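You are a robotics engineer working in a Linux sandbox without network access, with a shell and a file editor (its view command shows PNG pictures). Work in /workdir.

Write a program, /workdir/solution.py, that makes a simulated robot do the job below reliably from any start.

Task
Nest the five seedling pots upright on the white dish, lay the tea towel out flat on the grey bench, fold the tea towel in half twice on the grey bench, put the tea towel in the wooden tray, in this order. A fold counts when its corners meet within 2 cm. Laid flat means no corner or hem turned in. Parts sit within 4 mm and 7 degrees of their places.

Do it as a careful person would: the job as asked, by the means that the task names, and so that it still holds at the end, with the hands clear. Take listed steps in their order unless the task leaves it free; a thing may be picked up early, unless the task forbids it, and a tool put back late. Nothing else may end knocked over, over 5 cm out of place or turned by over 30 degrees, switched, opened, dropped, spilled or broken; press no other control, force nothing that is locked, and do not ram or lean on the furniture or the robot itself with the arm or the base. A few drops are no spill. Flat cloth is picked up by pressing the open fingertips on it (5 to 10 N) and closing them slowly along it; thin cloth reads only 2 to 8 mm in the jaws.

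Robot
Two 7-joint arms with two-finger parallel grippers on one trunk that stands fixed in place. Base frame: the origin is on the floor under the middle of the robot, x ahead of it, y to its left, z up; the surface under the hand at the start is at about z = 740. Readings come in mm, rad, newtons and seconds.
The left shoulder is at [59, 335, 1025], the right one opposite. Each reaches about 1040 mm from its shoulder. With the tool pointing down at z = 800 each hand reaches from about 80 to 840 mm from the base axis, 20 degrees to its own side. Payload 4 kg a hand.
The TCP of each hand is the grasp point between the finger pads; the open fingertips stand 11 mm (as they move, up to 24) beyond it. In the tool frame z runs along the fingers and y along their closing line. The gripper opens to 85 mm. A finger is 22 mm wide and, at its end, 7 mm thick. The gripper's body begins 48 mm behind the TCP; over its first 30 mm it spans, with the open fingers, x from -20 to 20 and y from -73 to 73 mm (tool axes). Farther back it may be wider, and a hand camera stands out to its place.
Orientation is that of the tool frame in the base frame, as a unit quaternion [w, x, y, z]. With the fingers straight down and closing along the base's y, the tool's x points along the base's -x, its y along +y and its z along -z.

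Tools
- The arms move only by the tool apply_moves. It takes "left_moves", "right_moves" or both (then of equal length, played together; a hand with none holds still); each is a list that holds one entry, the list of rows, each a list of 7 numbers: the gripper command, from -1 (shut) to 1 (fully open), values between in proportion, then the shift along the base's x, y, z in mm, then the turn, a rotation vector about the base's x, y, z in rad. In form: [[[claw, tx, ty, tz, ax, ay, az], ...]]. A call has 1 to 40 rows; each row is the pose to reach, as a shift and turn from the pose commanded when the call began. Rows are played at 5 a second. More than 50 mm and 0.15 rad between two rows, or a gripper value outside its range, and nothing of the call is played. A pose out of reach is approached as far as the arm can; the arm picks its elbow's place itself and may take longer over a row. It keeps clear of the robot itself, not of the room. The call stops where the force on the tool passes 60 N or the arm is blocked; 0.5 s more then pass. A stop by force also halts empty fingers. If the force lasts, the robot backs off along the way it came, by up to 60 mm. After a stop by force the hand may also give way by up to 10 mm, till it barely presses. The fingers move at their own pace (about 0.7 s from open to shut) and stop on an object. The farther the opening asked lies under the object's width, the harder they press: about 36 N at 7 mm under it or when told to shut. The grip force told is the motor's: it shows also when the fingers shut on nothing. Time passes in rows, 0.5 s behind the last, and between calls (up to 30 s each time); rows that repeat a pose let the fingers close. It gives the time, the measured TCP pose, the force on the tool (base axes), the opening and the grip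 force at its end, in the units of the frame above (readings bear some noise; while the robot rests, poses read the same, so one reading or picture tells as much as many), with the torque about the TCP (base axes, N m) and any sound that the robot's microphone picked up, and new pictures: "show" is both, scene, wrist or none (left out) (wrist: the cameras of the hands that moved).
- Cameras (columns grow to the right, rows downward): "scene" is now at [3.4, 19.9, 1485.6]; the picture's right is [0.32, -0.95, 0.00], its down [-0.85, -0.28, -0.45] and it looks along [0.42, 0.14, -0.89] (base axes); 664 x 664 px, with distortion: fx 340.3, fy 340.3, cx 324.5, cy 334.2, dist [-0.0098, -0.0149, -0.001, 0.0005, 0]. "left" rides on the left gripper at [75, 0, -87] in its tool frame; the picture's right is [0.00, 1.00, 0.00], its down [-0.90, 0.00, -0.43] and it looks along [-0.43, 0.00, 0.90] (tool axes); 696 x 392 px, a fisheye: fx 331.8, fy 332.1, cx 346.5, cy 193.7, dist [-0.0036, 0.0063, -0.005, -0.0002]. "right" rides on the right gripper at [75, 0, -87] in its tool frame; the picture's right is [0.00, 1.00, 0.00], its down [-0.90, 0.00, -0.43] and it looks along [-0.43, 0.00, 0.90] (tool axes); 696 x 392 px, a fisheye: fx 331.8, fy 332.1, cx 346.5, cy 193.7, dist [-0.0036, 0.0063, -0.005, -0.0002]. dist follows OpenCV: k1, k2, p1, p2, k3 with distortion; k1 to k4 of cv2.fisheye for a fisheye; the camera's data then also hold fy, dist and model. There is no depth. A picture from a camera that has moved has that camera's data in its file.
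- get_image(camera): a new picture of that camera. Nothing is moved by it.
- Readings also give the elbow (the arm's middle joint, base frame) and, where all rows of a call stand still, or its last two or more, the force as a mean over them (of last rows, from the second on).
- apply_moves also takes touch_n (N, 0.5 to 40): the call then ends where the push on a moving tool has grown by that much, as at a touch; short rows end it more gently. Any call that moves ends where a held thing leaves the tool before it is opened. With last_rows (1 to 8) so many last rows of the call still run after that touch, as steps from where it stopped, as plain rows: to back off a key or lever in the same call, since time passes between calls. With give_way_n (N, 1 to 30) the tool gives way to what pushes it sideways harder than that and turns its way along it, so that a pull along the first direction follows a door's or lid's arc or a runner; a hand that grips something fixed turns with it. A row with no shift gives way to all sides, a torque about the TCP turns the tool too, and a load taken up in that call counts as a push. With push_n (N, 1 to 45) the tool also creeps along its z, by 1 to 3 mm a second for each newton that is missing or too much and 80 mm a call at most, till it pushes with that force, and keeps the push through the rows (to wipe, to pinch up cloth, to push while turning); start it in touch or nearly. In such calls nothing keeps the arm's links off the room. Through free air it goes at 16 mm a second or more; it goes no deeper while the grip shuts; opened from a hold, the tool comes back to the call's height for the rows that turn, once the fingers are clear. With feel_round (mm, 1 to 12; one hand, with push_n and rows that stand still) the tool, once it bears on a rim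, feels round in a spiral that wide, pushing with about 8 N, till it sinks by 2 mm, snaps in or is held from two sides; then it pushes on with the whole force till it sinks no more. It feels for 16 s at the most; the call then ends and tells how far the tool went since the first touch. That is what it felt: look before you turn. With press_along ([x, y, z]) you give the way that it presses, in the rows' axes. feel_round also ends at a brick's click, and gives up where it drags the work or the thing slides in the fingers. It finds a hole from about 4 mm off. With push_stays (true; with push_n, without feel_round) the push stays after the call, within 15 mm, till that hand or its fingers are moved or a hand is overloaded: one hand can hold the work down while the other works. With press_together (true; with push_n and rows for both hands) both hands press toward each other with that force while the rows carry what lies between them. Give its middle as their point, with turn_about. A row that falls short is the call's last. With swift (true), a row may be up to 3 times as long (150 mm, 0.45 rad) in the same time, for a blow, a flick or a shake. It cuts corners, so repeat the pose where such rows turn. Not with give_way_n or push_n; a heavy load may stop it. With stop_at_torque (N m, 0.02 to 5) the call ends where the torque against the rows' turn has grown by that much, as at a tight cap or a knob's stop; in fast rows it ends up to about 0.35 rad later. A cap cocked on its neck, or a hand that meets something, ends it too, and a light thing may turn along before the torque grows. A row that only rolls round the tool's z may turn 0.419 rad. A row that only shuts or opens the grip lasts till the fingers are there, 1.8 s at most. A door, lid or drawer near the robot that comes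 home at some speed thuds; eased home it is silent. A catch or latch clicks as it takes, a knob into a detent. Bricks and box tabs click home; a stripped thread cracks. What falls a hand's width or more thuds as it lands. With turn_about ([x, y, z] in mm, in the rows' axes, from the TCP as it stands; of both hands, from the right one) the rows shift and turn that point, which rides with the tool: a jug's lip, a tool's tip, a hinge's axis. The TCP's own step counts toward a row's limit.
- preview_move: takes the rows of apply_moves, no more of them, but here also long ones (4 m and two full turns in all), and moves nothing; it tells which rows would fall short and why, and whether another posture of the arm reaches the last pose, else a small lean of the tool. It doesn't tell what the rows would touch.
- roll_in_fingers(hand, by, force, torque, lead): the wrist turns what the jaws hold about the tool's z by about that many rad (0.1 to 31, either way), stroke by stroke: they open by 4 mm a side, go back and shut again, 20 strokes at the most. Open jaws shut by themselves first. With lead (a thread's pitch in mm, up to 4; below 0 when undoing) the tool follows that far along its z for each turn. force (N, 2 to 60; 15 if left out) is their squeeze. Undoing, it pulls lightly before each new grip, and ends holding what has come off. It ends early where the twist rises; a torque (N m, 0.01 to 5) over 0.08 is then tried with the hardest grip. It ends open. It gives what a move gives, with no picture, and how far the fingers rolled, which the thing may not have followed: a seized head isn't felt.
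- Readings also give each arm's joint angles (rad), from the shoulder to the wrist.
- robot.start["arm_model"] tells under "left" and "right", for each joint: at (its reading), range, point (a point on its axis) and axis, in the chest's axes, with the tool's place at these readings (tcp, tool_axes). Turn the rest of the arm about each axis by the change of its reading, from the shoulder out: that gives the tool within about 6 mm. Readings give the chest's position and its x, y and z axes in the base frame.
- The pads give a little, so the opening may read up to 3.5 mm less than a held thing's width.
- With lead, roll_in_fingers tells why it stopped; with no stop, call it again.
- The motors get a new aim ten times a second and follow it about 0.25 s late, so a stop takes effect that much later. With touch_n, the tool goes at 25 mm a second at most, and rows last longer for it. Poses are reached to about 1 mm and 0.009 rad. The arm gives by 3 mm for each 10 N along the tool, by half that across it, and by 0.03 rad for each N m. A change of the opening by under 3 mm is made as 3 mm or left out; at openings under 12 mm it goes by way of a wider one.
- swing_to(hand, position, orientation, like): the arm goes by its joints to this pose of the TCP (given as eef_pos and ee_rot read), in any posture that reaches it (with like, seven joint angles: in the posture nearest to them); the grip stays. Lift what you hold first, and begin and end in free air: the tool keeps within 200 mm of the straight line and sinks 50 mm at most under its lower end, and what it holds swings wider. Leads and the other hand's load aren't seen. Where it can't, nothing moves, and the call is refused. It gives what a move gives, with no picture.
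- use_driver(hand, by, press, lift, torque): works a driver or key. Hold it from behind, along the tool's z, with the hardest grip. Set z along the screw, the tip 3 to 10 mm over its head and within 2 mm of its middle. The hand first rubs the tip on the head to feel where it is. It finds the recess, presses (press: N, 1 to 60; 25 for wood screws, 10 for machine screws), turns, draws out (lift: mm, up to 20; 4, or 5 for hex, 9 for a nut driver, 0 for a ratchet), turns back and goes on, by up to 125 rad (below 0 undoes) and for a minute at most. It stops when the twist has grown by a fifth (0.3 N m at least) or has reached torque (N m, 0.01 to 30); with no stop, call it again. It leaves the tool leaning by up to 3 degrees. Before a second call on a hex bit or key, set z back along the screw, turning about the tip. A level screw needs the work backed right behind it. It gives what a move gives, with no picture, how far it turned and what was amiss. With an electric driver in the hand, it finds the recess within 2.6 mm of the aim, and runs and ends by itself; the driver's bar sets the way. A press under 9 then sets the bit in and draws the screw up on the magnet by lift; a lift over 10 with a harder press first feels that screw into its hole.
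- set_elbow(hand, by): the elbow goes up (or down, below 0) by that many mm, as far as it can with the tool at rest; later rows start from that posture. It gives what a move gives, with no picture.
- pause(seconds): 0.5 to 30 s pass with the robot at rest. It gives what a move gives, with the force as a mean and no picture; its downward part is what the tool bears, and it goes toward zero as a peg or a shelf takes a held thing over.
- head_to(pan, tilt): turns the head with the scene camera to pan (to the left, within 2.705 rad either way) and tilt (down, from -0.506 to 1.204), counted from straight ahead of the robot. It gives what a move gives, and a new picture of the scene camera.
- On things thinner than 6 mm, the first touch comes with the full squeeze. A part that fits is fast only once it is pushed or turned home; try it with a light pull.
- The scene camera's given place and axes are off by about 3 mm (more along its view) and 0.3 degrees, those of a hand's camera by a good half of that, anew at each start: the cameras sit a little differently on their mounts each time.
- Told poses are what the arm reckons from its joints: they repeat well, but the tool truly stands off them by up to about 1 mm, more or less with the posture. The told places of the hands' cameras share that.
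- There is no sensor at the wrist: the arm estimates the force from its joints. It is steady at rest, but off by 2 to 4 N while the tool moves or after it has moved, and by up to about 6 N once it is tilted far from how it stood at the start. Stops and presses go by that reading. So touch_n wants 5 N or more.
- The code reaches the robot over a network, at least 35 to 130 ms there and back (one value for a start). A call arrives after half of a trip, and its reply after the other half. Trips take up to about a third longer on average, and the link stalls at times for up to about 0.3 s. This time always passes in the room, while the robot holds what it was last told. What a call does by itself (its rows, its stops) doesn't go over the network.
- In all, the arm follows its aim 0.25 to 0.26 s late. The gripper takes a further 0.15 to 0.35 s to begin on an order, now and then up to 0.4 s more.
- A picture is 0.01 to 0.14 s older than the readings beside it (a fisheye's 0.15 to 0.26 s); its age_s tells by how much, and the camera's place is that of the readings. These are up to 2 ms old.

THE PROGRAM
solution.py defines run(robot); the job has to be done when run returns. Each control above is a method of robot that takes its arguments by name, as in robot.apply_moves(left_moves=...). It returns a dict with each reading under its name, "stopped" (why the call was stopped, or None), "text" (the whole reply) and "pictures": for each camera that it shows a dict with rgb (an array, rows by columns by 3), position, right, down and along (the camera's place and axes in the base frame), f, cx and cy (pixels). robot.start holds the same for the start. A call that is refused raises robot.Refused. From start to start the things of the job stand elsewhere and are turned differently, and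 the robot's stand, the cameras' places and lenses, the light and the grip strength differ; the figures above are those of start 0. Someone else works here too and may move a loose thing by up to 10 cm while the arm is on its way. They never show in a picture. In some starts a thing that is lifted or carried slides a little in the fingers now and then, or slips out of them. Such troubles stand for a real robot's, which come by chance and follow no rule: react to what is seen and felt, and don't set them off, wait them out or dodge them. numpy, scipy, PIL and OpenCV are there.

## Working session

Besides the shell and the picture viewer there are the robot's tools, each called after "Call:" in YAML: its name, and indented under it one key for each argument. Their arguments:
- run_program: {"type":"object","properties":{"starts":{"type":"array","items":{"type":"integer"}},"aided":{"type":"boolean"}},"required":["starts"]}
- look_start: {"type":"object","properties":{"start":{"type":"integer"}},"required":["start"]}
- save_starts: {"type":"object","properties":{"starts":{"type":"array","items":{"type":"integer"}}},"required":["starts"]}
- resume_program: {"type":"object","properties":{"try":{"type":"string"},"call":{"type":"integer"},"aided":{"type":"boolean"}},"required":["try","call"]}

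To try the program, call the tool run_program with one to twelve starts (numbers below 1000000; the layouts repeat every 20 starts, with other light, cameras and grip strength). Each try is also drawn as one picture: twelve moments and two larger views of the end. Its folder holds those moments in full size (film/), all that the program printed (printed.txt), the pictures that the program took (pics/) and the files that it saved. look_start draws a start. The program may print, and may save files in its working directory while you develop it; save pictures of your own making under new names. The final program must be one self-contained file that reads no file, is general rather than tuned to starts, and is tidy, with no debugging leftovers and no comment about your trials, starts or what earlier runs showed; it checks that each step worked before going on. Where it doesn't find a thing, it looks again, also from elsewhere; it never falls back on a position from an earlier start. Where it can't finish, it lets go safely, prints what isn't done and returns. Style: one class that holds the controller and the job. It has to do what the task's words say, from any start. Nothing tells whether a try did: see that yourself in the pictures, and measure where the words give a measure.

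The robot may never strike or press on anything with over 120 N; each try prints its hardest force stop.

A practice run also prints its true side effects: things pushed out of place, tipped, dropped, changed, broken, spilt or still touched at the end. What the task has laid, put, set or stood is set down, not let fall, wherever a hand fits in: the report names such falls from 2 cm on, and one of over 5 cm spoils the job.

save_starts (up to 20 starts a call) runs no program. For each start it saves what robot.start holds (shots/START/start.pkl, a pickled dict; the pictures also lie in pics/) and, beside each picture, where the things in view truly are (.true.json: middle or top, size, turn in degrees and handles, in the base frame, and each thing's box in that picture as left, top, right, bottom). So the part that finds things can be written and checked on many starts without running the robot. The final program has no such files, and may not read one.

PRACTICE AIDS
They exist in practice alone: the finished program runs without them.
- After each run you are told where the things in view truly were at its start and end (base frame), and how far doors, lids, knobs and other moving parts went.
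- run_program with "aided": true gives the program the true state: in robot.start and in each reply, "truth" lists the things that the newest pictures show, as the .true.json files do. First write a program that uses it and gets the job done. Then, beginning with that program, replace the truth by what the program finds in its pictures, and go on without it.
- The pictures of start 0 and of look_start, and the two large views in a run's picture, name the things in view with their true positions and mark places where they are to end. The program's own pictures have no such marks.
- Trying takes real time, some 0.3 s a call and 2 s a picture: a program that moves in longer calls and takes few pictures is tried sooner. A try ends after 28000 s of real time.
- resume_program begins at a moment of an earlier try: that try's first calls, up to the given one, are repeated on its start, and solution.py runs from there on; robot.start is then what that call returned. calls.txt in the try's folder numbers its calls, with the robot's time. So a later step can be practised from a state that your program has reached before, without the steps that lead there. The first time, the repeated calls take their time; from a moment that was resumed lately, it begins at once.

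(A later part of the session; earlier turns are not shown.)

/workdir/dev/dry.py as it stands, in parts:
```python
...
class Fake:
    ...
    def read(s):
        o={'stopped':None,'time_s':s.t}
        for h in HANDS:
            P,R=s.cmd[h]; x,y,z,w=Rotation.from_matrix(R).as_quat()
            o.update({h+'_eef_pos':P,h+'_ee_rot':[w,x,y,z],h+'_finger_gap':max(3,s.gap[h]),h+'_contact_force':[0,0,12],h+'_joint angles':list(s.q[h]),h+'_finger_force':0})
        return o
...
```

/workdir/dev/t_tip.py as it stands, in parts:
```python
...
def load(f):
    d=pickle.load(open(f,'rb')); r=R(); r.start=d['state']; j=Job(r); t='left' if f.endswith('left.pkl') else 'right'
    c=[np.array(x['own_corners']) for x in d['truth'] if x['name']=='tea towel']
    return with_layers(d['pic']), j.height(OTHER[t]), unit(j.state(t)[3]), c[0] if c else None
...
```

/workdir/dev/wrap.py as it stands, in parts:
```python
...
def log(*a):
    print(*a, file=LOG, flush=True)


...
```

```bash
cd /workdir && cat > dev/joints.py <<'E'
import sys,glob,pickle,re
import numpy as np
d=sys.argv[1]; last=None
for f in sorted(glob.glob(d+'/s*.pkl')):
    s=pickle.load(open(f,'rb'))['state']
    n=re.sub(r's\d+_','',f.split('/')[-1])[:-4]
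    if n==last and 'find_tip' in n: continue
    last=n
    print(f"{s['time_s']:5.0f} {n[:26]:26}",np.round(s['left_joint angles'],1).tolist(),np.round(s['right_joint angles'],1).tolist())
E
python dev/joints.py runs/023_start93 | head -30; echo; python dev/joints.py runs/023_start92 | head -28; echo; python dev/joints.py runs/023_start80 | head -40; python - <<'E'
import pickle
S=pickle.load(open('/workdir/shots/0/start.pkl','rb'))
for h in ('left','right'):
    m=S['arm_model'][h]
    print(h,[j['range'] for j in (m['joints'] if 'joints' in m else m)])
E
```

```text
    8 locate_dish_522_scene      [-0.7, 0.4, -0.3, 1.5, 0.1, 1.3, 1.6] [-0.1, 0.4, 0.6, 1.5, -0.2, 1.3, 2.0]
   10 locate_dish_525_left       [-0.8, 0.3, -0.4, 1.4, 0.1, 1.4, 2.0] [-0.1, 0.4, 0.6, 1.5, -0.2, 1.3, 2.0]
   12 locate_dish_535_left       [-0.6, 0.6, -0.4, 1.6, 0.3, 0.9, 1.7] [-0.1, 0.4, 0.6, 1.5, -0.2, 1.3, 2.0]
   18 locate_dish_535_left       [0.1, 0.6, 0.5, 1.8, -0.3, 0.9, -1.1] [-0.1, 0.4, 0.6, 1.5, -0.2, 1.3, 2.0]
   24 locate_tray_494_scene      [-0.6, 0.4, -0.0, 1.5, 0.0, 1.3, 1.7] [-0.1, 0.4, 0.6, 1.5, -0.2, 1.3, 2.0]
   24 grab_heap_694_scene        [-0.6, 0.4, -0.0, 1.5, 0.0, 1.3, 1.7] [-0.1, 0.4, 0.6, 1.5, -0.2, 1.3, 2.0]
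   48 find_tip_717_right         [0.2, 0.3, 0.2, 0.6, -1.3, 1.3, 0.8] [-0.5, 1.0, -0.2, 2.1, -1.4, 1.5, 3.1]
   49 find_tip_722_right         [0.2, 0.2, 0.2, 0.8, -1.3, 1.3, 1.0] [-0.5, 1.0, -0.2, 2.1, -1.4, 1.5, 3.1]
   88 find_tip_717_right         [0.8, 0.0, 0.0, 0.9, 0.6, 0.8, -0.5] [-1.0, 1.5, -1.1, 1.7, -0.5, 0.9, 2.2]
   90 find_tip_722_right         [0.8, -0.0, -0.0, 1.1, 0.7, 0.7, -0.6] [-1.0, 1.5, -1.1, 1.7, -0.5, 0.9, 2.2]
  146 find_tip_717_left          [-0.6, 1.1, -0.3, 2.1, 1.8, -1.4, -0.1] [0.0, 0.3, -0.0, 0.6, -1.2, 1.3, 0.8]
  148 find_tip_722_left          [-0.6, 1.1, -0.3, 2.1, 1.8, -1.4, -0.1] [0.0, 0.2, -0.1, 0.8, -1.3, 1.2, 1.0]
  221 locate_tray_494_scene      [-3.0, -0.7, -1.8, 1.5, 2.5, -1.5, -0.8] [-0.0, 0.4, 0.8, 1.5, -0.3, 1.3, 2.0]
  221 grab_heap_694_scene        [-3.0, -0.7, -1.8, 1.5, 2.5, -1.5, -0.8] [-0.0, 0.4, 0.8, 1.5, -0.3, 1.3, 2.0]
  252 find_tip_717_right         [0.1, 0.3, 0.1, 0.5, 1.9, -1.3, -2.4] [-0.5, 1.0, -0.1, 2.1, -1.4, 1.5, 3.1]
  254 find_tip_722_right         [0.1, 0.2, 0.1, 0.8, 1.8, -1.3, -2.2] [-0.5, 1.0, -0.1, 2.1, -1.4, 1.5, 3.1]
  288 find_tip_717_left          [-0.3, 1.0, 0.1, 2.1, 1.7, -1.7, -0.0] [-0.1, 0.3, -0.3, 0.6, -1.1, 1.3, 0.8]
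  289 find_tip_722_left          [-0.3, 1.0, 0.1, 2.1, 1.7, -1.7, -0.0] [-0.1, 0.2, -0.3, 0.8, -1.2, 1.2, 1.0]
  307 find_tip_717_left          [-0.3, 1.1, 0.1, 1.7, 1.8, -1.8, -0.3] [0.7, 0.0, -0.2, 0.9, 0.6, 0.8, -0.5]
  309 find_tip_722_left          [-0.3, 1.1, 0.1, 1.7, 1.8, -1.8, -0.3] [0.6, -0.0, -0.2, 1.1, 0.7, 0.7, -0.6]
  388 locate_tray_494_scene      [-3.0, -0.6, -1.9, 1.5, 2.5, -1.5, -0.8] [-0.1, 0.4, 0.6, 1.5, -0.2, 1.3, 2.0]
  388 grab_heap_694_scene        [-3.0, -0.6, -1.9, 1.5, 2.5, -1.5, -0.8] [-0.1, 0.4, 0.6, 1.5, -0.2, 1.3, 2.0]
  414 find_tip_717_right         [0.1, 0.3, 0.0, 0.6, 1.9, -1.3, -2.3] [-0.5, 1.0, -0.1, 2.1, -1.4, 1.5, 3.1]
  416 find_tip_722_right         [0.0, 0.2, -0.0, 0.8, 1.9, -1.2, -2.2] [-0.5, 1.0, -0.1, 2.1, -1.4, 1.5, 3.1]
  450 find_tip_717_left          [-0.4, 1.0, 0.1, 2.1, 1.7, -1.6, -0.1] [-0.1, 0.3, -0.3, 0.6, -1.1, 1.2, 0.8]
  452 find_tip_722_left          [-0.4, 1.0, 0.1, 2.1, 1.7, -1.6, -0.1] [-0.1, 0.2, -0.3, 0.8, -1.2, 1.2, 1.0]
  524 locate_tray_494_scene      [-3.0, -0.6, -1.9, 1.5, 2.5, -1.5, -0.8] [-0.1, 0.4, 0.6, 1.5, -0.2, 1.3, 2.0]
  524 grab_heap_694_scene        [-3.0, -0.6, -1.9, 1.5, 2.5, -1.5, -0.8] [-0.1, 0.4, 0.6, 1.5, -0.2, 1.3, 2.0]
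  555 find_tip_717_right         [0.0, 0.3, -0.0, 0.6, 1.9, -1.3, -2.4] [-0.5, 1.0, -0.1, 2.1, -1.4, 1.5, 3.1]
  557 find_tip_722_right         [0.0, 0.2, -0.1, 0.8, 1.9, -1.2, -2.2] [-0.5, 1.0, -0.1, 2.1, -1.4, 1.5, 3.1]

    8 locate_dish_522_scene      [-0.7, 0.4, -0.3, 1.5, 0.1, 1.3, 1.6] [-0.1, 0.4, 0.7, 1.5, -0.2, 1.3, 2.0]
   10 locate_dish_525_left       [-0.7, 0.4, -0.4, 1.4, 0.1, 1.4, 1.9] [-0.1, 0.4, 0.7, 1.5, -0.2, 1.3, 2.0]
   12 locate_dish_535_left       [-0.6, 0.6, -0.3, 1.6, 0.2, 0.9, 1.8] [-0.1, 0.4, 0.7, 1.5, -0.2, 1.3, 2.0]
   18 locate_dish_535_left       [0.1, 0.6, 0.5, 1.7, -0.3, 0.9, -1.1] [-0.1, 0.4, 0.7, 1.5, -0.2, 1.3, 2.0]
   24 locate_tray_494_scene      [-0.6, 0.4, -0.0, 1.5, 0.0, 1.3, 1.7] [-0.1, 0.4, 0.7, 1.5, -0.2, 1.3, 2.0]
   24 grab_heap_694_scene        [-0.6, 0.4, -0.0, 1.5, 0.0, 1.3, 1.7] [-0.1, 0.4, 0.7, 1.5, -0.2, 1.3, 2.0]
   47 find_tip_717_right         [0.2, 0.3, 0.2, 0.6, -1.4, 1.3, 0.8] [-0.5, 1.0, -0.1, 2.1, -1.4, 1.5, 3.1]
   49 find_tip_722_right         [0.2, 0.2, 0.2, 0.8, -1.4, 1.3, 1.0] [-0.5, 1.0, -0.1, 2.1, -1.4, 1.5, 3.1]
   85 find_tip_717_right         [0.8, 0.0, -0.1, 0.9, 0.7, 0.8, -0.5] [-0.5, 1.1, -0.1, 1.7, -1.2, 1.6, 2.8]
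   86 find_tip_722_right         [0.8, -0.0, -0.1, 1.1, 0.7, 0.7, -0.6] [-0.5, 1.1, -0.1, 1.7, -1.2, 1.6, 2.8]
  137 find_tip_717_left          [-0.6, 1.1, -0.3, 2.0, 1.8, -1.4, -0.1] [-0.0, 0.3, -0.2, 0.6, -1.1, 1.3, 0.8]
  139 find_tip_722_left          [-0.6, 1.1, -0.3, 2.0, 1.8, -1.4, -0.1] [-0.1, 0.2, -0.2, 0.8, -1.2, 1.2, 1.0]
  155 find_tip_717_left          [-0.5, 1.1, -0.3, 1.7, 2.0, -1.5, -0.4] [0.8, 0.0, -0.0, 0.9, 0.6, 0.8, -0.5]
  156 find_tip_722_left          [-0.5, 1.1, -0.3, 1.7, 2.0, -1.5, -0.4] [0.8, -0.0, -0.0, 1.1, 0.7, 0.7, -0.6]
  234 locate_tray_494_scene      [-3.0, -0.6, -1.8, 1.4, 2.5, -1.5, -0.8] [-0.1, 0.4, 0.6, 1.5, -0.2, 1.3, 2.0]
  234 grab_heap_694_scene        [-3.0, -0.6, -1.8, 1.4, 2.5, -1.5, -0.8] [-0.1, 0.4, 0.6, 1.5, -0.2, 1.3, 2.0]
  257 find_tip_717_right         [-2.7, -0.4, -2.0, 0.5, 1.2, -1.6, -2.4] [-0.5, 1.0, -0.1, 2.1, -1.4, 1.5, 3.1]
  259 find_tip_722_right         [-2.5, -0.3, -1.9, 0.8, 1.3, -1.6, -2.2] [-0.5, 1.0, -0.1, 2.1, -1.4, 1.5, 3.1]
  320 locate_tray_494_scene      [-3.0, -0.8, -1.6, 1.5, 2.4, -1.6, -0.7] [-0.3, 0.4, 0.3, 1.5, -0.1, 1.3, 1.8]
  320 grab_heap_694_scene        [-3.0, -0.8, -1.6, 1.5, 2.4, -1.6, -0.7] [-0.3, 0.4, 0.3, 1.5, -0.1, 1.3, 1.8]
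  352 find_tip_717_right         [0.1, 0.3, 0.1, 0.6, 1.9, -1.3, -2.3] [-0.6, 1.0, -0.3, 2.1, -1.3, 1.4, 3.0]
  354 find_tip_722_right         [0.1, 0.2, 0.1, 0.8, 1.8, -1.3, -2.2] [-0.6, 1.0, -0.3, 2.1, -1.3, 1.4, 3.0]
  395 find_tip_717_left          [-0.3, 1.0, 0.2, 2.1, 1.7, -1.7, -0.1] [0.0, 0.3, -0.1, 0.6, -1.2, 1.3, 0.8]
  396 find_tip_722_left          [-0.3, 1.0, 0.2, 2.1, 1.7, -1.7, -0.1] [-0.0, 0.2, -0.1, 0.8, -1.3, 1.2, 1.0]
  421 find_tip_717_right         [0.1, 0.3, 0.0, 0.5, 1.9, -1.3, -2.4] [-0.5, 1.0, -0.1, 2.1, -1.4, 1.5, 3.1]
  423 find_tip_722_right         [0.1, 0.2, 0.0, 0.8, 1.8, -1.3, -2.2] [-0.5, 1.0, -0.1, 2.1, -1.4, 1.5, 3.1]
  440 find_tip_717_right         [-1.4, -0.4, -1.1, 0.9, 2.1, -0.9, -2.9] [-0.5, 1.1, -0.2, 1.7, -1.2, 1.6, 2.8]
  442 find_tip_722_right         [-1.3, -0.5, -1.0, 1.1, 2.1, -0.8, -2.8] [-0.5, 1.1, -0.2, 1.7, -1.2, 1.6, 2.8]

    8 locate_dish_522_scene      [-0.8, 0.4, -0.4, 1.5, 0.1, 1.3, 1.6] [-0.0, 0.4, 0.7, 1.5, -0.3, 1.3, 2.0]
   10 locate_dish_525_left       [-0.8, 0.3, -0.5, 1.4, 0.1, 1.4, 1.9] [-0.0, 0.4, 0.7, 1.5, -0.3, 1.3, 2.0]
   12 locate_dish_535_left       [-0.7, 0.7, -0.4, 1.6, 0.3, 1.0, 1.8] [-0.0, 0.4, 0.7, 1.5, -0.3, 1.3, 2.0]
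   18 locate_dish_535_left       [0.0, 0.6, 0.5, 1.7, -0.3, 0.9, -1.0] [-0.0, 0.4, 0.7, 1.5, -0.3, 1.3, 2.0]
   25 locate_tray_494_scene      [-0.6, 0.4, -0.1, 1.5, 0.0, 1.3, 1.7] [-0.0, 0.4, 0.7, 1.5, -0.3, 1.3, 2.0]
   25 grab_heap_694_scene        [-0.6, 0.4, -0.1, 1.5, 0.0, 1.3, 1.7] [-0.0, 0.4, 0.7, 1.5, -0.3, 1.3, 2.0]
   48 find_tip_717_right         [0.1, 0.3, 0.2, 0.6, -1.3, 1.3, 0.8] [-0.5, 1.0, -0.1, 2.1, -1.4, 1.5, 3.1]
   50 find_tip_722_right         [0.2, 0.2, 0.2, 0.8, -1.3, 1.3, 1.0] [-0.5, 1.0, -0.1, 2.1, -1.4, 1.5, 3.1]
   95 find_tip_717_left          [-0.5, 1.0, -0.1, 2.1, -1.4, 1.5, 3.1] [0.0, 0.3, -0.1, 0.6, -1.2, 1.3, 0.8]
   97 find_tip_722_left          [-0.5, 1.0, -0.1, 2.1, -1.4, 1.5, 3.1] [-0.0, 0.2, -0.1, 0.8, -1.2, 1.2, 1.0]
  120 find_tip_717_left          [-0.9, 1.4, -1.0, 1.7, -0.6, 1.0, 2.3] [0.7, 0.0, -0.1, 0.9, 0.6, 0.8, -0.5]
  121 find_tip_722_left          [-0.9, 1.4, -1.0, 1.7, -0.6, 1.0, 2.3] [0.7, -0.0, -0.1, 1.1, 0.7, 0.7, -0.6]
  159 take_peak_800_left         [-0.2, 0.2, -0.3, 1.9, 0.1, 1.1, -2.7] [1.6, 0.6, 1.0, 2.2, -0.8, 0.8, 1.5]
  190 find_tip_717_right         [0.2, 0.3, 0.4, 0.6, -1.4, 1.4, 0.8] [-0.5, 1.0, -0.1, 2.1, -1.4, 1.5, 3.1]
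  192 find_tip_722_right         [0.3, 0.2, 0.3, 0.8, -1.4, 1.3, 1.0] [-0.5, 1.0, -0.1, 2.1, -1.4, 1.5, 3.1]
  222 take_peak_800_right        [-0.2, 0.4, 0.5, 2.4, -0.7, 0.7, 2.4] [0.9, 0.8, -0.1, 0.8, 0.1, 1.5, 1.5]
  268 view_sides_844_left        [0.4, 0.5, 0.6, 1.8, -0.3, 1.0, 1.9] [0.8, 0.8, 0.0, 1.1, -0.0, 1.2, 0.8]
  268 view_sides_844_right       [0.4, 0.5, 0.6, 1.8, -0.3, 1.0, 1.9] [0.8, 0.8, 0.0, 1.1, -0.0, 1.2, 0.8]
  285 view_sides_844_left        [0.5, 0.3, 0.6, 1.8, -0.2, 1.1, 1.8] [0.8, 0.6, 0.1, 1.2, -0.0, 1.3, 0.8]
  285 view_sides_844_right       [0.5, 0.3, 0.6, 1.8, -0.2, 1.1, 1.8] [0.8, 0.6, 0.1, 1.2, -0.0, 1.3, 0.8]
  298 fold_once_897_scene        [0.3, 0.5, 0.7, 1.3, -0.3, 1.5, 1.9] [0.7, 0.7, 0.1, 0.7, -0.1, 1.6, 0.9]
  303 fold_once_898_scene        [0.3, 0.4, 0.6, 1.3, -0.3, 1.5, 1.9] [0.7, 0.7, 0.1, 0.7, -0.0, 1.6, 0.9]
  306 fold_once_899_scene        [0.2, 0.4, 0.5, 1.7, -0.6, 0.6, 2.1] [0.9, 0.8, 0.3, 1.0, 0.2, 0.9, 0.8]
  312 fold_once_901_scene        [0.0, 0.5, 0.3, 2.4, -0.6, 0.3, 2.5] [1.2, 0.7, 0.1, 1.8, 0.0, 0.6, 0.5]
  318 survey_half_916_left       [0.3, 0.4, 0.7, 1.9, -0.3, 1.0, 2.1] [0.8, 0.6, 0.1, 1.4, -0.1, 1.2, 0.9]
  318 survey_half_916_right      [0.3, 0.4, 0.7, 1.9, -0.3, 1.0, 2.1] [0.8, 0.6, 0.1, 1.4, -0.1, 1.2, 0.9]
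  334 fold_again_956_left        [0.2, 0.8, 0.1, 1.7, -0.1, 0.8, -0.1] [1.4, 1.0, 0.4, 1.2, -0.3, 0.9, -1.0]
  338 fold_again_961_scene       [0.9, 0.9, 0.4, 1.5, 0.4, 1.6, -0.8] [0.3, 1.0, -1.2, 2.2, -0.4, -0.5, -0.2]
  343 fold_again_963_scene       [0.9, 1.1, 0.2, 1.1, 0.0, 1.4, -0.8] [0.2, 0.8, -0.8, 2.4, -0.5, -0.4, -0.0]
  353 survey_quarter_1241_left   [0.4, 1.0, 0.1, 1.0, -0.2, 1.5, -0.4] [-1.1, 0.3, -1.1, 2.4, -0.4, 0.6, 0.5]
  357 survey_quarter_974_left    [0.2, 0.3, -0.4, 1.9, -0.1, 0.9, 1.0] [-1.1, 0.3, -1.1, 2.4, -0.4, 0.6, 0.5]
  362 locate_tray_494_scene      [-0.5, 0.4, 0.0, 1.5, -0.0, 1.3, 1.7] [-1.1, 0.6, -1.0, 1.5, 0.5, 1.4, 1.3]
  376 stow_1000_scene            [0.6, 0.8, 0.0, 1.5, -0.2, 0.9, -0.6] [0.6, 0.5, -0.5, 2.2, 0.7, 0.5, -1.5]
  380 stow_1000_scene            [0.8, 1.1, 0.1, 0.9, -0.2, 1.2, -0.9] [0.2, 0.5, -0.5, 2.4, 0.8, 0.4, -1.2]
  382 stow_1000_scene            [0.9, 1.2, 0.1, 0.8, -0.2, 1.2, -0.9] [0.0, 0.5, -0.4, 2.4, 0.8, 0.3, -1.0]
  398 survey_quarter_1241_right  [-0.5, 0.4, 0.0, 1.5, -0.0, 1.3, 1.7] [0.1, 1.1, -0.7, 0.9, 0.5, 1.6, -0.4]
  403 survey_quarter_974_right   [-0.5, 0.4, 0.0, 1.5, -0.0, 1.3, 1.7] [-0.7, 0.7, -1.4, 1.8, 0.5, 1.1, 0.9]
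  420 locate_tray_494_scene      [-0.5, 0.4, 0.0, 1.5, -0.0, 1.3, 1.7] [-0.5, 0.4, 0.1, 1.5, -0.0, 1.3, 1.8]
  420 grab_heap_694_scene        [-0.5, 0.4, 0.0, 1.5, -0.0, 1.3, 1.7] [-0.5, 0.4, 0.1, 1.5, -0.0, 1.3, 1.8]
  448 find_tip_717_right         [-0.0, 0.3, -0.1, 0.6, -1.2, 1.3, 0.8] [-0.8, 1.1, -0.5, 2.0, -1.3, 1.2, 3.0]Traceback (most recent call last):
  File "<stdin>", line 5, in <module>
TypeError: string indices must be integers, not 'str'
```

```bash
cd /workdir && cat dev/sheet.py; python dev/sheet.py /tmp/a.png 3 0.9 $(ls runs/023_start{80,82,83,90,94,97}/s*survey_quarter_1241_right.pkl); ls runs/023_start{80,82,83,90,94,97}/s*survey_quarter_1241_right.pkl
```

```text
import sys, glob, cv2, numpy as np, os
# sheet.py out cols scale files...
out, cols, scale = sys.argv[1], int(sys.argv[2]), float(sys.argv[3])
ims = []
for f in sys.argv[4:]:
    if f.endswith('.pkl'):
        import pickle
        im = pickle.load(open(f, 'rb'))['pic']['rgb'][:, :, ::-1].copy()
    else:
        im = cv2.imread(f)
    im = cv2.resize(im, None, fx=scale, fy=scale, interpolation=cv2.INTER_AREA if scale < 1 else cv2.INTER_CUBIC)
    cv2.putText(im, os.path.basename(f)[:-4], (4, 14), 0, 0.5, (0, 0, 255), 1)
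    ims.append(im)
rows = []
for i in range(0, len(ims), cols):
    r = ims[i:i + cols]
    h = max(a.shape[0] for a in r)
    rows.append(np.hstack([np.pad(a, ((0, h - a.shape[0]), (0, 0), (0, 0))) for a in r]))
w = max(r.shape[1] for r in rows)
cv2.imwrite(out, np.vstack([np.pad(r, ((0, 0), (0, w - r.shape[1]), (0, 0))) for r in rows]))
runs/023_start80/s057_survey_quarter_1241_right.pkl
runs/023_start80/s107_survey_quarter_1241_right.pkl
runs/023_start82/s053_survey_quarter_1241_right.pkl
runs/023_start83/s063_survey_quarter_1241_right.pkl
runs/023_start83/s116_survey_quarter_1241_right.pkl
runs/023_start90/s049_survey_quarter_1241_right.pkl
runs/023_start94/s100_survey_quarter_1241_right.pkl
runs/023_start97/s050_survey_quarter_1241_right.pkl
runs/023_start97/s108_survey_quarter_1241_right.pkl
```

View /tmp/a.png

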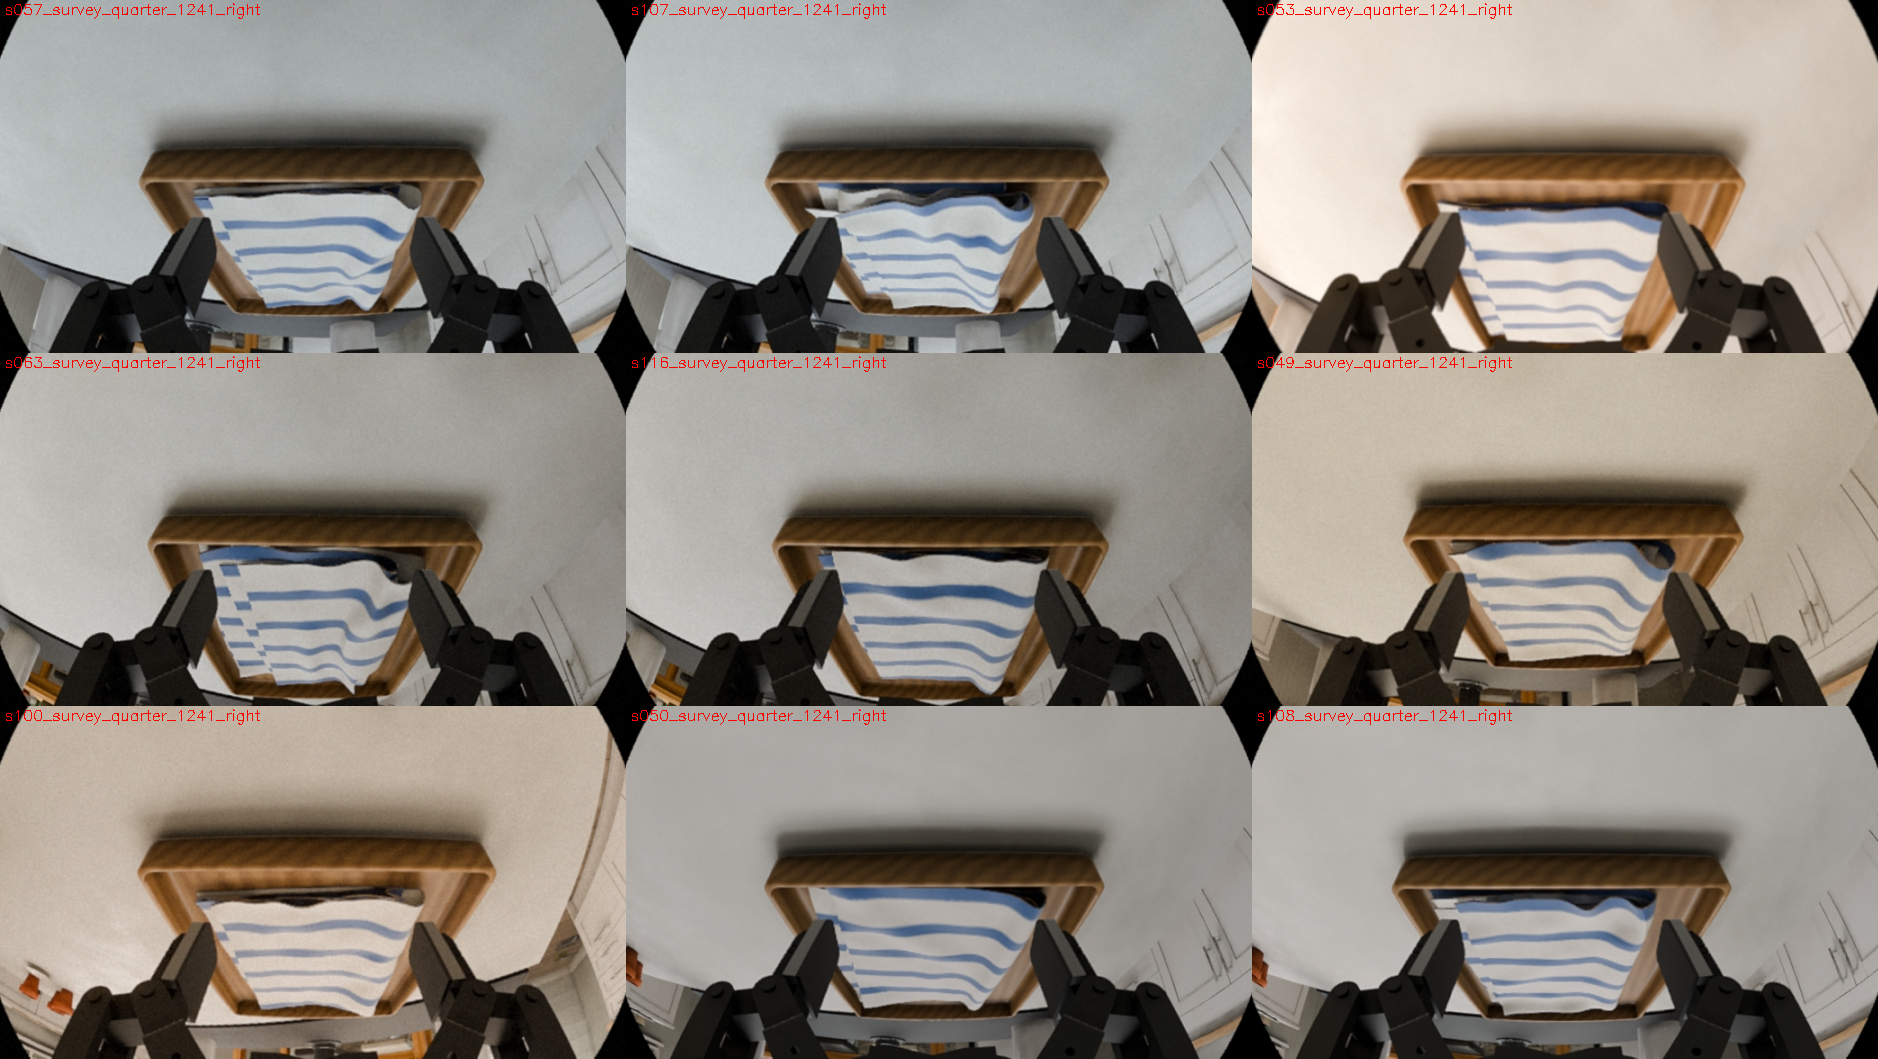

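```bash
cd /workdir && cat > dev/hang.py <<'E'
import sys,re,ast,numpy as np
for d in sys.argv[1:]:
    L=open(d+'/log.txt').read().splitlines()
    on=False
    for l in L:
        if l.startswith('RES1'): print(d[-7:],l[:60])
        if l.startswith('SHUT'): print('   ',l[:22]); on=True
        if l.startswith('HANG') and on:
            c=np.array(ast.literal_eval(l[5:])); z=c[:,0]+1j*c[:,1]
            print('       ',' '.join(f'{v.real:4.0f}{v.imag:+4.0f}j' for v in (z-z[0])[1:]),'z',c[:,2].tolist())
        if l.startswith(('RES2','RES3')): print('   ',l[:90]); on=False
E
python dev/hang.py runs/023_start{80,82,83,84,88,90,94,97}
```

```text
start80 RES1 bias 0 True (3.0-6.0j, 6.0-8.0j) top (539.0+58.0j, 536.
    SHUT2 85 5.2 6.0 moved
          -2 -19j    1 -27j    8 -38j z [781, 759, 757, 757]
          -8 +19j   -8 +18j   -4 +13j z [747, 746, 744, 742]
    RES2 85 -0.1 spread 21.0 (0.0+0.0j, -7.0+19.8j, -7.1+18.8j, -3.6+13.5j) z [748. 746. 745. 
    SHUT3 5.6 8.0
         -11 +15j   -9 +14j   -4 +11j z [748, 746, 745, 742]
          -6  +1j   -3  +2j    2  +5j z [778, 786, 783, 780]
          -9 +14j   -5 +14j    0 +13j z [754, 752, 751, 749]
    RES3 85 -0.1 spread 16.1 (0.0+0.0j, -5.6+15.1j, -2.8+13.6j, 3.1+12.7j) z [754. 752. 752. 7
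start80 RES1 bias 4 False (15.0-13.0j, 2.0-5.0j) top (533.0+55.0j, 5
    SHUT2 80 4.0 6.4 moved
           0  -9j   10 -26j   25 -28j z [783, 749, 764, 760]
          -5 +31j    9 +15j   19 +12j z [756, 748, 741, 741]
    RES2 80 -0.55 spread 31.4 (0.0+0.0j, -1.7+31.4j, 10.5+14.0j, 20.1+10.0j) z [756. 748. 741.
    SHUT3 13.6 7.6
         -11 +28j   13  +7j   23 +11j z [757, 748, 743, 741]
         -15 +31j   12  +9j   23 +19j z [785, 786, 772, 777]
         -13 +30j   13  -1j   23 +15j z [766, 755, 749, 747]
    RES3 80 -0.55 spread 41.1 (0.0+0.0j, -9.2+30.9j, 12.5-4.1j, 25.1+11.1j) z [766. 753. 749. 
start82 RES1 bias 4 False (2.0+3.0j, 3.0+1.0j) top (536.0+59.0j, 536
    SHUT2 80 4.5 4.5 moved
          -3 -10j    2 -32j    1 -39j z [771, 766, 756, 759]
          -3  +1j   -6  +5j   -1  -6j z [748, 747, 741, 741]
    RES2 80 -0.55 spread 12.1 (0.0+0.0j, -2.5+2.6j, -4.9+6.1j, -2.2-5.7j) z [748. 747. 741. 74
    SHUT3 6.6 3.5
          -6  +3j   -6 +18j    0 +10j z [747, 746, 741, 741]
          -4  +1j   -3 +17j   -2 +17j z [782, 781, 772, 769]
          -6  +2j   -5 +18j   -5 +18j z [754, 752, 749, 747]
    RES3 80 -0.55 spread 18.7 (0.0+0.0j, -5.1+3.7j, 0.8+18.7j, 0.8+18.7j) z [754. 753. 749. 74
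start83 RES1 bias 0 True (1.0-9.0j, 3.0-6.0j) top (536.0+53.0j, 537.
    SHUT2 85 4.5 6.8 moved
          -4  -1j    6  +7j   18 -17j z [785, 767, 763, 757]
          -7 +12j    4 +20j    7 +20j z [748, 747, 750, 741]
    RES2 85 -0.1 spread 21.2 (0.0+0.0j, -3.8+13.4j, 8.8+18.4j, 11.7+17.7j) z [747. 747. 750. 7
    SHUT3 8.0 13.2
         -10 +14j    7 +29j   11 +31j z [747, 746, 753, 741]
          -5  +3j   14  +9j   20 +17j z [759, 770, 781, 777]
          -9 +13j    5 +30j   14 +34j z [754, 753, 760, 747]
    RES3 85 -0.1 spread 36.7 (0.0+0.0j, -2.5+15.1j, 16.4+24.6j, 23.3+28.3j) z [754. 753. 760. 
start83 RES1 bias 4 True (0.0+4.0j, 4.0+2.0j) top (534.0+59.0j, 537.
    SHUT2 80 4.8 6.8 moved
          -2 -19j  -11 -27j   -7 -52j z [773, 769, 753, 758]
          -4  -2j  -17  +2j  -17  -9j z [744, 742, 743, 741]
    RES2 80 -0.55 spread 13.9 (0.0+0.0j, -2.2-0.5j, -11.6+7.1j, -13.4-3.8j) z [752. 750. 743. 
    SHUT3 6.8 11.2
          -3  -1j  -14 +12j  -11  +3j z [748, 745, 743, 741]
          -1  -1j   -6  -2j   -6  +1j z [778, 769, 783, 779]
          -1  -3j  -14 +12j  -11 +11j z [754, 752, 751, 747]
    RES3 80 -0.55 spread 18.4 (0.0+0.0j, -2.4-3.3j, -8.4+14.1j, -5.9+12.1j) z [754. 751. 751. 
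start84 RES1 bias 4 False (1.0-5.0j, 3.0-4.0j) top (535.0+53.0j, 535
    SHUT2 80 3.5 6.6 moved
         -23 +27j   -8 -24j   -4 -40j z [774, 741, 757, 760]
         -13 +47j   -2  +8j   -3  -1j z [747, 745, 746, 741]
    RES2 80 -0.55 spread 48.8 (0.0+0.0j, -23.5+42.4j, -4.0+7.2j, -2.6-1.7j) z [747. 745. 746. 
    SHUT3 4.3 5.9
          -8 +51j    4 +14j    4  +5j z [748, 745, 746, 741]
         -10 +45j    6  +2j   11  +1j z [779, 782, 783, 774]
         -14 +32j    8 +12j   10  +4j z [755, 774, 754, 747]
    RES3 80 -0.55 spread 41.3 (0.0+0.0j, -26.8+31.1j, 1.9+13.8j, 6.8+7.1j) z [755. 770. 754. 7
start88 RES1 bias 0 False (1.0-7.0j, 3.0-7.0j) top (536.0+128.0j, 53
    SHUT2 85 4.4 7.2 moved
         -22  +4j   36  -6j   41 -22j z [778, 747, 757, 755]
         -25 +25j   30 +15j   34 +10j z [746, 744, 748, 741]
    RES2 85 -0.1 spread 60.9 (0.0+0.0j, -20.4+28.9j, 32.1+9.7j, 35.2+4.1j) z [746. 744. 748. 7
start90 RES1 bias 0 False (2.0+2.0j, 0.0+0.0j) top (536.0+60.0j, 533
    SHUT2 80 4.8 5.1 moved
           0  +0j   -1 -27j   -9 -39j z [773, 773, 755, 757]
           0  +0j    0  +7j    3 -10j z [757, 757, 742, 741]
    RES2 80 -0.55 spread 18.2 (0.0+0.0j, 0.0+0.0j, 0.3+8.0j, 2.6-10.1j) z [757. 757. 742. 741.
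    SHUT3 9.2 8.5
           0  +0j   -5 +16j    0  +4j z [756, 756, 744, 741]
           0  +0j   -2 +10j    0 +12j z [785, 785, 783, 779]
           0  +0j   -6 +16j   -3 +15j z [760, 760, 749, 747]
    RES3 80 -0.55 spread 16.8 (0.0+0.0j, 0.0+0.0j, -4.1+16.3j, -2.2+14.1j) z [762. 762. 749. 7
start94 RES1 bias 0 True (2.0-6.0j, 2.0-7.0j) top (533.0+24.0j, 536.
    SHUT2 85 6.4 5.3 moved
          -7  -5j   -7 -18j   -8 -32j z [775, 754, 755, 755]
           1 +19j    2 +15j    3 +11j z [758, 748, 745, 741]
    RES2 85 -0.1 spread 19.0 (0.0+0.0j, -5.4+18.2j, -3.3+14.7j, -1.2+11.1j) z [757. 748. 745. 
    SHUT3 5.9 6.4
           3 +21j    3 +17j    4 +13j z [756, 749, 745, 741]
          -3  +6j   -1  +8j    1  +9j z [776, 785, 780, 779]
           3 +15j    3 +15j    5 +15j z [763, 755, 751, 747]
    RES3 85 -0.1 spread 15.5 (0.0+0.0j, -4.7+14.4j, -4.7+14.4j, -2.9+15.3j) z [762. 755. 751. 
start97 RES1 bias 0 False (3.0+2.0j, 2.0+1.0j) top (536.0+60.0j, 534
    SHUT2 80 4.7 6.1 moved
          -8 -14j  -19 -35j   -5 -47j z [773, 764, 741, 761]
          -6  +6j  -15 +22j   -2  -6j z [752, 745, 741, 743]
    RES2 80 -0.1 spread 30.9 (0.0+0.0j, -6.1+4.8j, -15.5+20.6j, -1.8-7.0j) z [752. 745. 741. 7
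    SHUT3 7.6 13.3
          -6  +1j  -14 +25j   -4  +2j z [749, 744, 741, 743]
          -6  +1j  -11 +23j   -6  +8j z [773, 772, 782, 775]
          -4  -2j  -10 +22j   -4  +7j z [758, 753, 748, 748]
    RES3 80 -0.1 spread 23.8 (0.0+0.0j, -3.9-3.2j, -10.8+19.6j, -4.2+4.8j) z [758. 754. 747. 7
start97 RES1 bias 0 False (4.0-9.0j, 9.0-10.0j) top (534.0+57.0j, 53
    SHUT2 85 5.0 3.2 moved
          -9  -8j   12 -27j   21 -35j z [776, 753, 759, 759]
          -8 +19j   14  +6j   22  +1j z [749, 746, 750, 746]
    RES2 85 -0.55 spread 35.0 (0.0+0.0j, -8.5+18.8j, 13.8+6.4j, 22.0+1.6j) z [749. 746. 751. 7
    SHUT3 9.4 10.1
         -10 +22j    9 +15j   17 +11j z [750, 746, 750, 746]
          -9 +12j   10 +11j   16 +16j z [781, 791, 783, 776]
         -13 +24j    4 +20j   10 +20j z [756, 752, 756, 752]
    RES3 85 -0.55 spread 25.1 (0.0+0.0j, -12.9+21.5j, 4.3+18.2j, 10.3+18.4j) z [756. 752. 755.
```

```bash
cd /workdir && cat > dev/t_d.py <<'E'
import sys,re,ast,glob,numpy as np
rows=[]
for d in sorted(glob.glob('runs/02[0-9]_start*')+glob.glob('runs/019_start*')):
    try: L=open(d+'/log.txt').read().splitlines()
    except: continue
    flat=None; pin=''
    for i,l in enumerate(L):
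        m=re.match(r'\s+s\d+_(\w+) (\[\[.*\]\]) open',l)
        if m and 'view_sides' in m.group(1): flat=np.array(ast.literal_eval(m.group(2)))
        if l.startswith('== fold_once'): f0=flat; k=i
        if l.startswith('RES1'):
            z=f0[:,0]+1j*f0[:,1]; hand=np.sign(((z[1]-z[0]).conjugate()*(z[3]-z[0])).imag)
            ax=(z[1]+z[2]-z[0]-z[3]); ax*=np.sign(ax.real); hem=(z[3]-z[0]+z[2]-z[1]); hem*=np.sign(hem.imag)
            shear=np.degrees(np.angle(hem/ax/1j))
            gaps=[re.findall(r'gap ([\d.]+) gf (\d+)',x) for x in L[k:i] if 'fold_once' in x and 'gap' in x]
            r2=next((x for x in L[i:] if x.startswith(('RES2','== let_go'))),'')
            r3=next((x for x in L[i:] if x.startswith(('RES3','== let_go'))),'')
            sp=lambda r:(re.findall(r'spread ([\d.]+)',r)+['-'])[0]
            g2=re.findall(r'^RES2 (\d+)',r2)
            print(d[5:].replace('_start',' '),int(hand),'W' if 'True' in l else 'B',re.search(r'\(.*?\)',l).group(0),'ang %.1f shear %.1f'%(np.degrees(np.angle(ax)),shear),l.split('pinch off')[-1][:6],gaps[4] if len(gaps)>4 else '',g2,sp(r2),sp(r3))
E
python dev/t_d.py | sort -k3,3n
```

```text
019 13 -1 B (<0.0, 1.0-1.0j) ang -0.3 shear -0.4  -0.75 [('2.3', '31'), ('2.7', '6')] ['46'] 9.85 19.0
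021 44 -1 W (0.0-7.0j, 2.0-6.0j) ang -0.5 shear 0.9  0.75 [('2.8', '9'), ('2.4', '34')] ['35'] 129.8 170.4
022 63 -1 W (2.0-4.0j, -15.0-20.0j) ang -9.9 shear 2.9  3.00 [('2.9', '11'), ('2.9', '6')] ['80'] 29.8 -
022 71 -1 W (0.0-5.0j, 2.0-7.0j) ang -1.2 shear 1.0  -2.00 [('2.4', '22'), ('2.9', '5')] ['68'] 40.3 -
023 80 -1 B (15.0-13.0j, 2.0-5.0j) ang -0.9 shear 2.4  -3.00 [('2.8', '6'), ('2.8', '8')] ['80'] 31.4 41.1
023 80 -1 W (3.0-6.0j, 6.0-8.0j) ang -0.5 shear 0.7  -0.50 [('2.8', '3'), ('2.4', '33')] ['85'] 21.0 16.1
023 81 -1 W (-3.0+1.0j, -12.0+1.0j) ang -1.9 shear 0.4  -1.31 [('2.9', '10'), ('2.6', '26')] ['80'] 9.49 -
023 83 -1 W (1.0-9.0j, 3.0-6.0j) ang -1.3 shear 0.9  -0.75 [('2.8', '4'), ('2.5', '22')] ['85'] 21.2 36.7
023 84 -1 B (1.0-5.0j, 3.0-4.0j) ang -0.5 shear 0.5  0.25 [('2.3', '24'), ('2.7', '4')] ['80'] 48.8 41.3
023 88 -1 B (1.0-7.0j, 3.0-7.0j) ang -0.7 shear 1.0  0.74 [('2.4', '24'), ('2.4', '25')] ['85'] 60.9 -
023 94 -1 W (2.0-6.0j, 2.0-7.0j) ang -1.1 shear 1.1  1.96 [('2.4', '15'), ('2.4', '18')] ['85'] 19.0 15.5
023 97 -1 B (4.0-9.0j, 9.0-10.0j) ang -1.7 shear 1.7  -2.75 [('2.9', '13'), ('2.9', '10')] ['85'] 35.0 25.1
019 0 1 W (-1.0+6.0j, 1.0+1.0j) ang 0.5 shear -0.3  0.25 [('2.3', '36'), ('2.9', '6')] ['40'] 222.3 295.7
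019 10 1 W (2.0+5.0j, 0.0+5.0j) ang 0.9 shear -0.4  0.00 [('2.5', '44'), ('2.5', '44')] ['40'] 200.2 226.7
019 12 1 W (6.0+3.0j, 14.0+5.0j) ang 1.6 shear -0.7  -0.50 [('2.4', '30'), ('2.9', '8')] ['40'] 13.3 21.4
019 19 1 B (3.0+1.0j, 2.0+5.0j) ang -0.1 shear 0.4  -0.50 [('2.4', '38'), ('2.4', '38')] ['46'] 135.3 188.1
019 2 1 W (3.0+10.0j, 0.0+10.0j) ang 0.3 shear -1.0  -2.00 [('2.4', '35'), ('2.7', '7')] ['46'] 46.8 59.2
019 3 1 W (2.0+9.0j, 2.0+6.0j) ang 1.6 shear -1.1  -0.75 [('2.9', '10'), ('2.9', '4')] ['40'] 25.2 42.1
019 4 1 B (3.0+1.0j, 1.0+4.0j) ang 0.7 shear 0.3  -0.25 [('2.3', '22'), ('2.7', '4')] ['46'] 198.5 281.5
019 9 1 W (0.0+2.0j, 2.0+6.0j) ang 0.3 shear -0.4  2.50 [('2.3', '35'), ('2.3', '35')] ['46'] 12.4 16.2
020 20 1 B (75.0+43.0j, 6.0+42.0j) ang 1.1 shear -1.5  20.2 [('2.5', '42'), ('2.5', '42')] ['44'] 209.7 153.5
020 21 1 B (1.0+11.0j, 3.0+6.0j) ang 0.9 shear -1.8  -1.05 [('2.3', '25'), ('2.9', '10')] ['44'] 175.3 182.2
020 22 1 W (8.0-9.0j, 56.0+31.0j) ang 0.7 shear -0.1  8.50 [('2.8', '7'), ('2.8', '6')] ['36'] 199.4 232.6
020 23 1 W (2.0+6.0j, 1.0+6.0j) ang -0.2 shear -1.2  -1.50 [('2.8', '6'), ('2.4', '27')] ['44'] 107.2 216.7
020 25 1 W (1.0+4.0j, 2.0+3.0j) ang -0.1 shear -0.5  0.25 [('2.9', '15'), ('2.9', '9')] ['36'] 177.9 205.7
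020 33 1 W (4.0+5.0j, 2.0+13.0j) ang 1.7 shear -1.4  0.00 [('2.5', '45'), ('2.5', '44')] ['44'] 138.0 151.6
021 43 1 B (2.0+1.0j, 2.0+2.0j) ang 0.8 shear -0.1  0.25 [('2.4', '13'), ('2.4', '41')] ['35'] 139.4 163.1
021 49 1 B (0.0+4.0j, 2.0-1.0j) ang 0.1 shear -0.2  -0.25 [('2.8', '10'), ('2.8', '7')] ['35'] 15.1 24.0
021 50 1 B (0.0+7.0j, 3.0+7.0j) ang 0.9 shear -1.0  0.00 [('2.4', '26'), ('3.2', '3')] ['35'] 36.2 26.2
021 52 1 W (1.0+5.0j, 1.0+2.0j) ang -0.1 shear -0.1  -2.75 [('2.4', '31'), ('2.4', '31')] ['15'] 13.0 23.9
021 53 1 W (2.0-1.0j, 19.0+19.0j) ang 0.2 shear -2.1  4.50 [('2.8', '4'), ('2.5', '28')] ['35'] 31.6 25.5
022 60 1 B (5.0+2.0j, 2.0+0.0j) ang -0.1 shear 0.2  1.00 [('2.5', '12'), ('2.9', '7')] ['80'] 17.9 -
022 62 1 B (3.0+0.0j, 4.0-1.0j) ang 0.5 shear 0.5  1.75 [('2.4', '28'), ('2.7', '4')] ['80'] 13.6 18.9
022 62 1 W (2.0-1.0j, 18.0+2.0j) ang 0.7 shear -0.0  3.25 [('2.7', '8'), ('2.4', '13')] ['68'] 15.6 21.8
022 64 1 B (4.0+1.0j, <0.0) ang 0.1 shear 0.5  -0.25 [('2.9', '5'), ('2.9', '9')] ['68'] 25.6 -
022 68 1 B (-2.0+2.0j, 2.0+1.0j) ang -0.1 shear 0.2  0.27 [('2.4', '26'), ('2.7', '5')] [] - -
022 68 1 W (3.0-1.0j, 2.0+0.0j) ang -0.1 shear -0.1  0.11 [('2.7', '10'), ('2.7', '6')] ['80'] 18.4 -
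022 69 1 W (3.0+1.0j, 4.0+0.0j) ang -0.5 shear 0.4  0.25 [('2.7', '9'), ('2.4', '42')] ['80'] 34.7 -
022 72 1 B (2.0+2.0j, 1.0+1.0j) ang -0.5 shear 0.3  1.75 [('2.4', '40'), ('2.4', '40')] ['68'] 39.4 -
022 75 1 B (1.0+3.0j, 6.0+2.0j) ang 0.3 shear -0.1  1.75 [('2.9', '6'), ('2.3', '21')] ['80'] 18.0 -
022 75 1 W (5.0+1.0j, 5.0+7.0j) ang 0.5 shear -0.0  2.00 [('2.9', '6'), ('2.9', '4')] ['68'] 22.5 -
022 79 1 B (0.0+0.0j, 5.0-1.0j) ang -1.2 shear 0.5  2.75 [('2.3', '33'), ('2.3', '33')] ['68'] 13.5 -
023 82 1 B (2.0+3.0j, 3.0+1.0j) ang 0.5 shear 0.1  1.50 [('2.8', '6'), ('2.4', '22')] ['80'] 12.1 18.7
023 83 1 W (0.0+4.0j, 4.0+2.0j) ang -0.6 shear -0.7  -1.50 [('2.8', '10'), ('3.2', '3')] ['80'] 13.9 18.4
023 90 1 B (2.0+2.0j, 0.0+0.0j) ang -0.3 shear 0.1  -1.50 [('2.7', '4'), ('2.4', '24')] ['80'] 18.2 16.8
023 97 1 B (3.0+2.0j, 2.0+1.0j) ang 0.8 shear 0.5  -0.75 [('2.5', '37'), ('2.5', '37')] ['80'] 30.9 23.8
```

```bash
cd /workdir && cat > dev/t_pull.py <<'E'
import sys,re,glob,numpy as np
out=[]
for d in sorted(glob.glob('runs/02[23]_start*')):
    L=open(d+'/log.txt').read().splitlines()
    pos={}; prev=''; stage=''
    for l in L:
        if l.startswith('== take_lowest'): stage='second' if 'lay_diag' in prev else 'first'
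        if l.startswith('== '): prev=l
        old=dict(pos)
        for h,x,z in re.findall(r'\| ([lr]) (\S+j) z([\d.]+)',l): pos[h]=np.array([complex(x).real,complex(x).imag,float(z)])
        if 'take_lowest' in l and len(re.findall(r'\| [lr]',l))==1 and 'STOP' in l and 'force on the tool changed' in l:
            a,b=np.linalg.norm(old['l']-old['r']),np.linalg.norm(pos['l']-pos['r'])
            out.append((stage,a,b,float(re.search(r'F\[.*, (\S+)\]',l).group(1))))
for st in ('first','second'):
    o=sorted([x[1:] for x in out if x[0]==st],key=lambda x:x[1])
    print(st,' '.join(f'{b:.0f}({b-a:.0f})' for a,b,f in o)); print(np.percentile([f for a,b,f in o],[5,50,95]))
E
python dev/t_pull.py
```

```text
first 120(8) 139(24) 144(40) 146(24) 218(30) 226(18) 228(21) 229(21) 234(20) 235(21) 235(26) 237(41) 239(30) 243(43) 243(32) 244(34) 246(65) 247(42) 251(29) 251(45) 252(33) 252(36) 253(37) 255(41) 256(41) 259(66) 259(54) 260(42) 263(49) 265(52) 270(63) 274(51) 275(63) 276(62) 278(72) 279(45) 279(44) 283(100) 285(43) 296(53) 296(35) 297(81) 302(29) 306(58) 312(12) 313(86) 315(17) 330(81) 334(59) 345(15) 347(37) 350(48) 353(60) 360(48) 360(51) 366(40) 370(47) 371(51) 377(58) 377(62) 380(57) 382(18) 392(61) 396(77) 410(85) 429(67) 439(63) 452(33) 455(73) 456(102) 469(73) 471(30) 471(52) 477(35) 478(35) 480(59) 486(55) 493(56) 495(57) 502(55) 502(39) 502(45) 509(81) 509(52) 516(51) 519(67) 519(31) 524(52) 524(32) 527(28) 527(87) 530(69) 530(55) 532(77) 532(50) 534(57) 534(57) 539(50) 540(53) 541(56) 542(47) 544(48) 544(97) 547(52) 549(55) 551(71) 551(87) 552(53) 553(65) 553(56) 554(51) 554(52) 556(70) 557(65) 558(48) 558(53) 558(86) 559(56) 559(74) 559(65) 560(75) 560(63) 560(65) 561(73) 561(73) 561(53) 562(56) 563(53) 563(62) 563(60) 563(70) 564(52) 564(62) 565(73) 567(61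) 568(70) 568(79) 568(68) 569(82) 569(76) 570(48) 571(48) 571(46) 572(72) 573(75) 573(71) 575(68) 575(60) 576(51) 576(71) 577(23) 578(67) 579(73) 583(83) 588(70) 588(68) 590(65) 591(65) 591(59) 597(68) 602(73)
[-6.7 -3.2  0.8]
second 513(54) 535(47) 538(65) 539(63) 549(32) 550(49) 552(41) 556(74) 559(55) 563(61) 564(57) 564(62) 566(60) 566(51) 566(58) 566(51) 567(61) 568(80) 568(65) 570(53) 572(64) 574(68) 576(56) 577(85) 577(60) 578(72) 578(77) 578(61) 578(61) 578(54) 579(61) 581(62) 581(74) 581(60) 581(77) 583(69) 587(75) 589(69) 590(64) 593(75) 595(78) 597(63) 598(79)
[-6.99 -3.4  -0.41]
```

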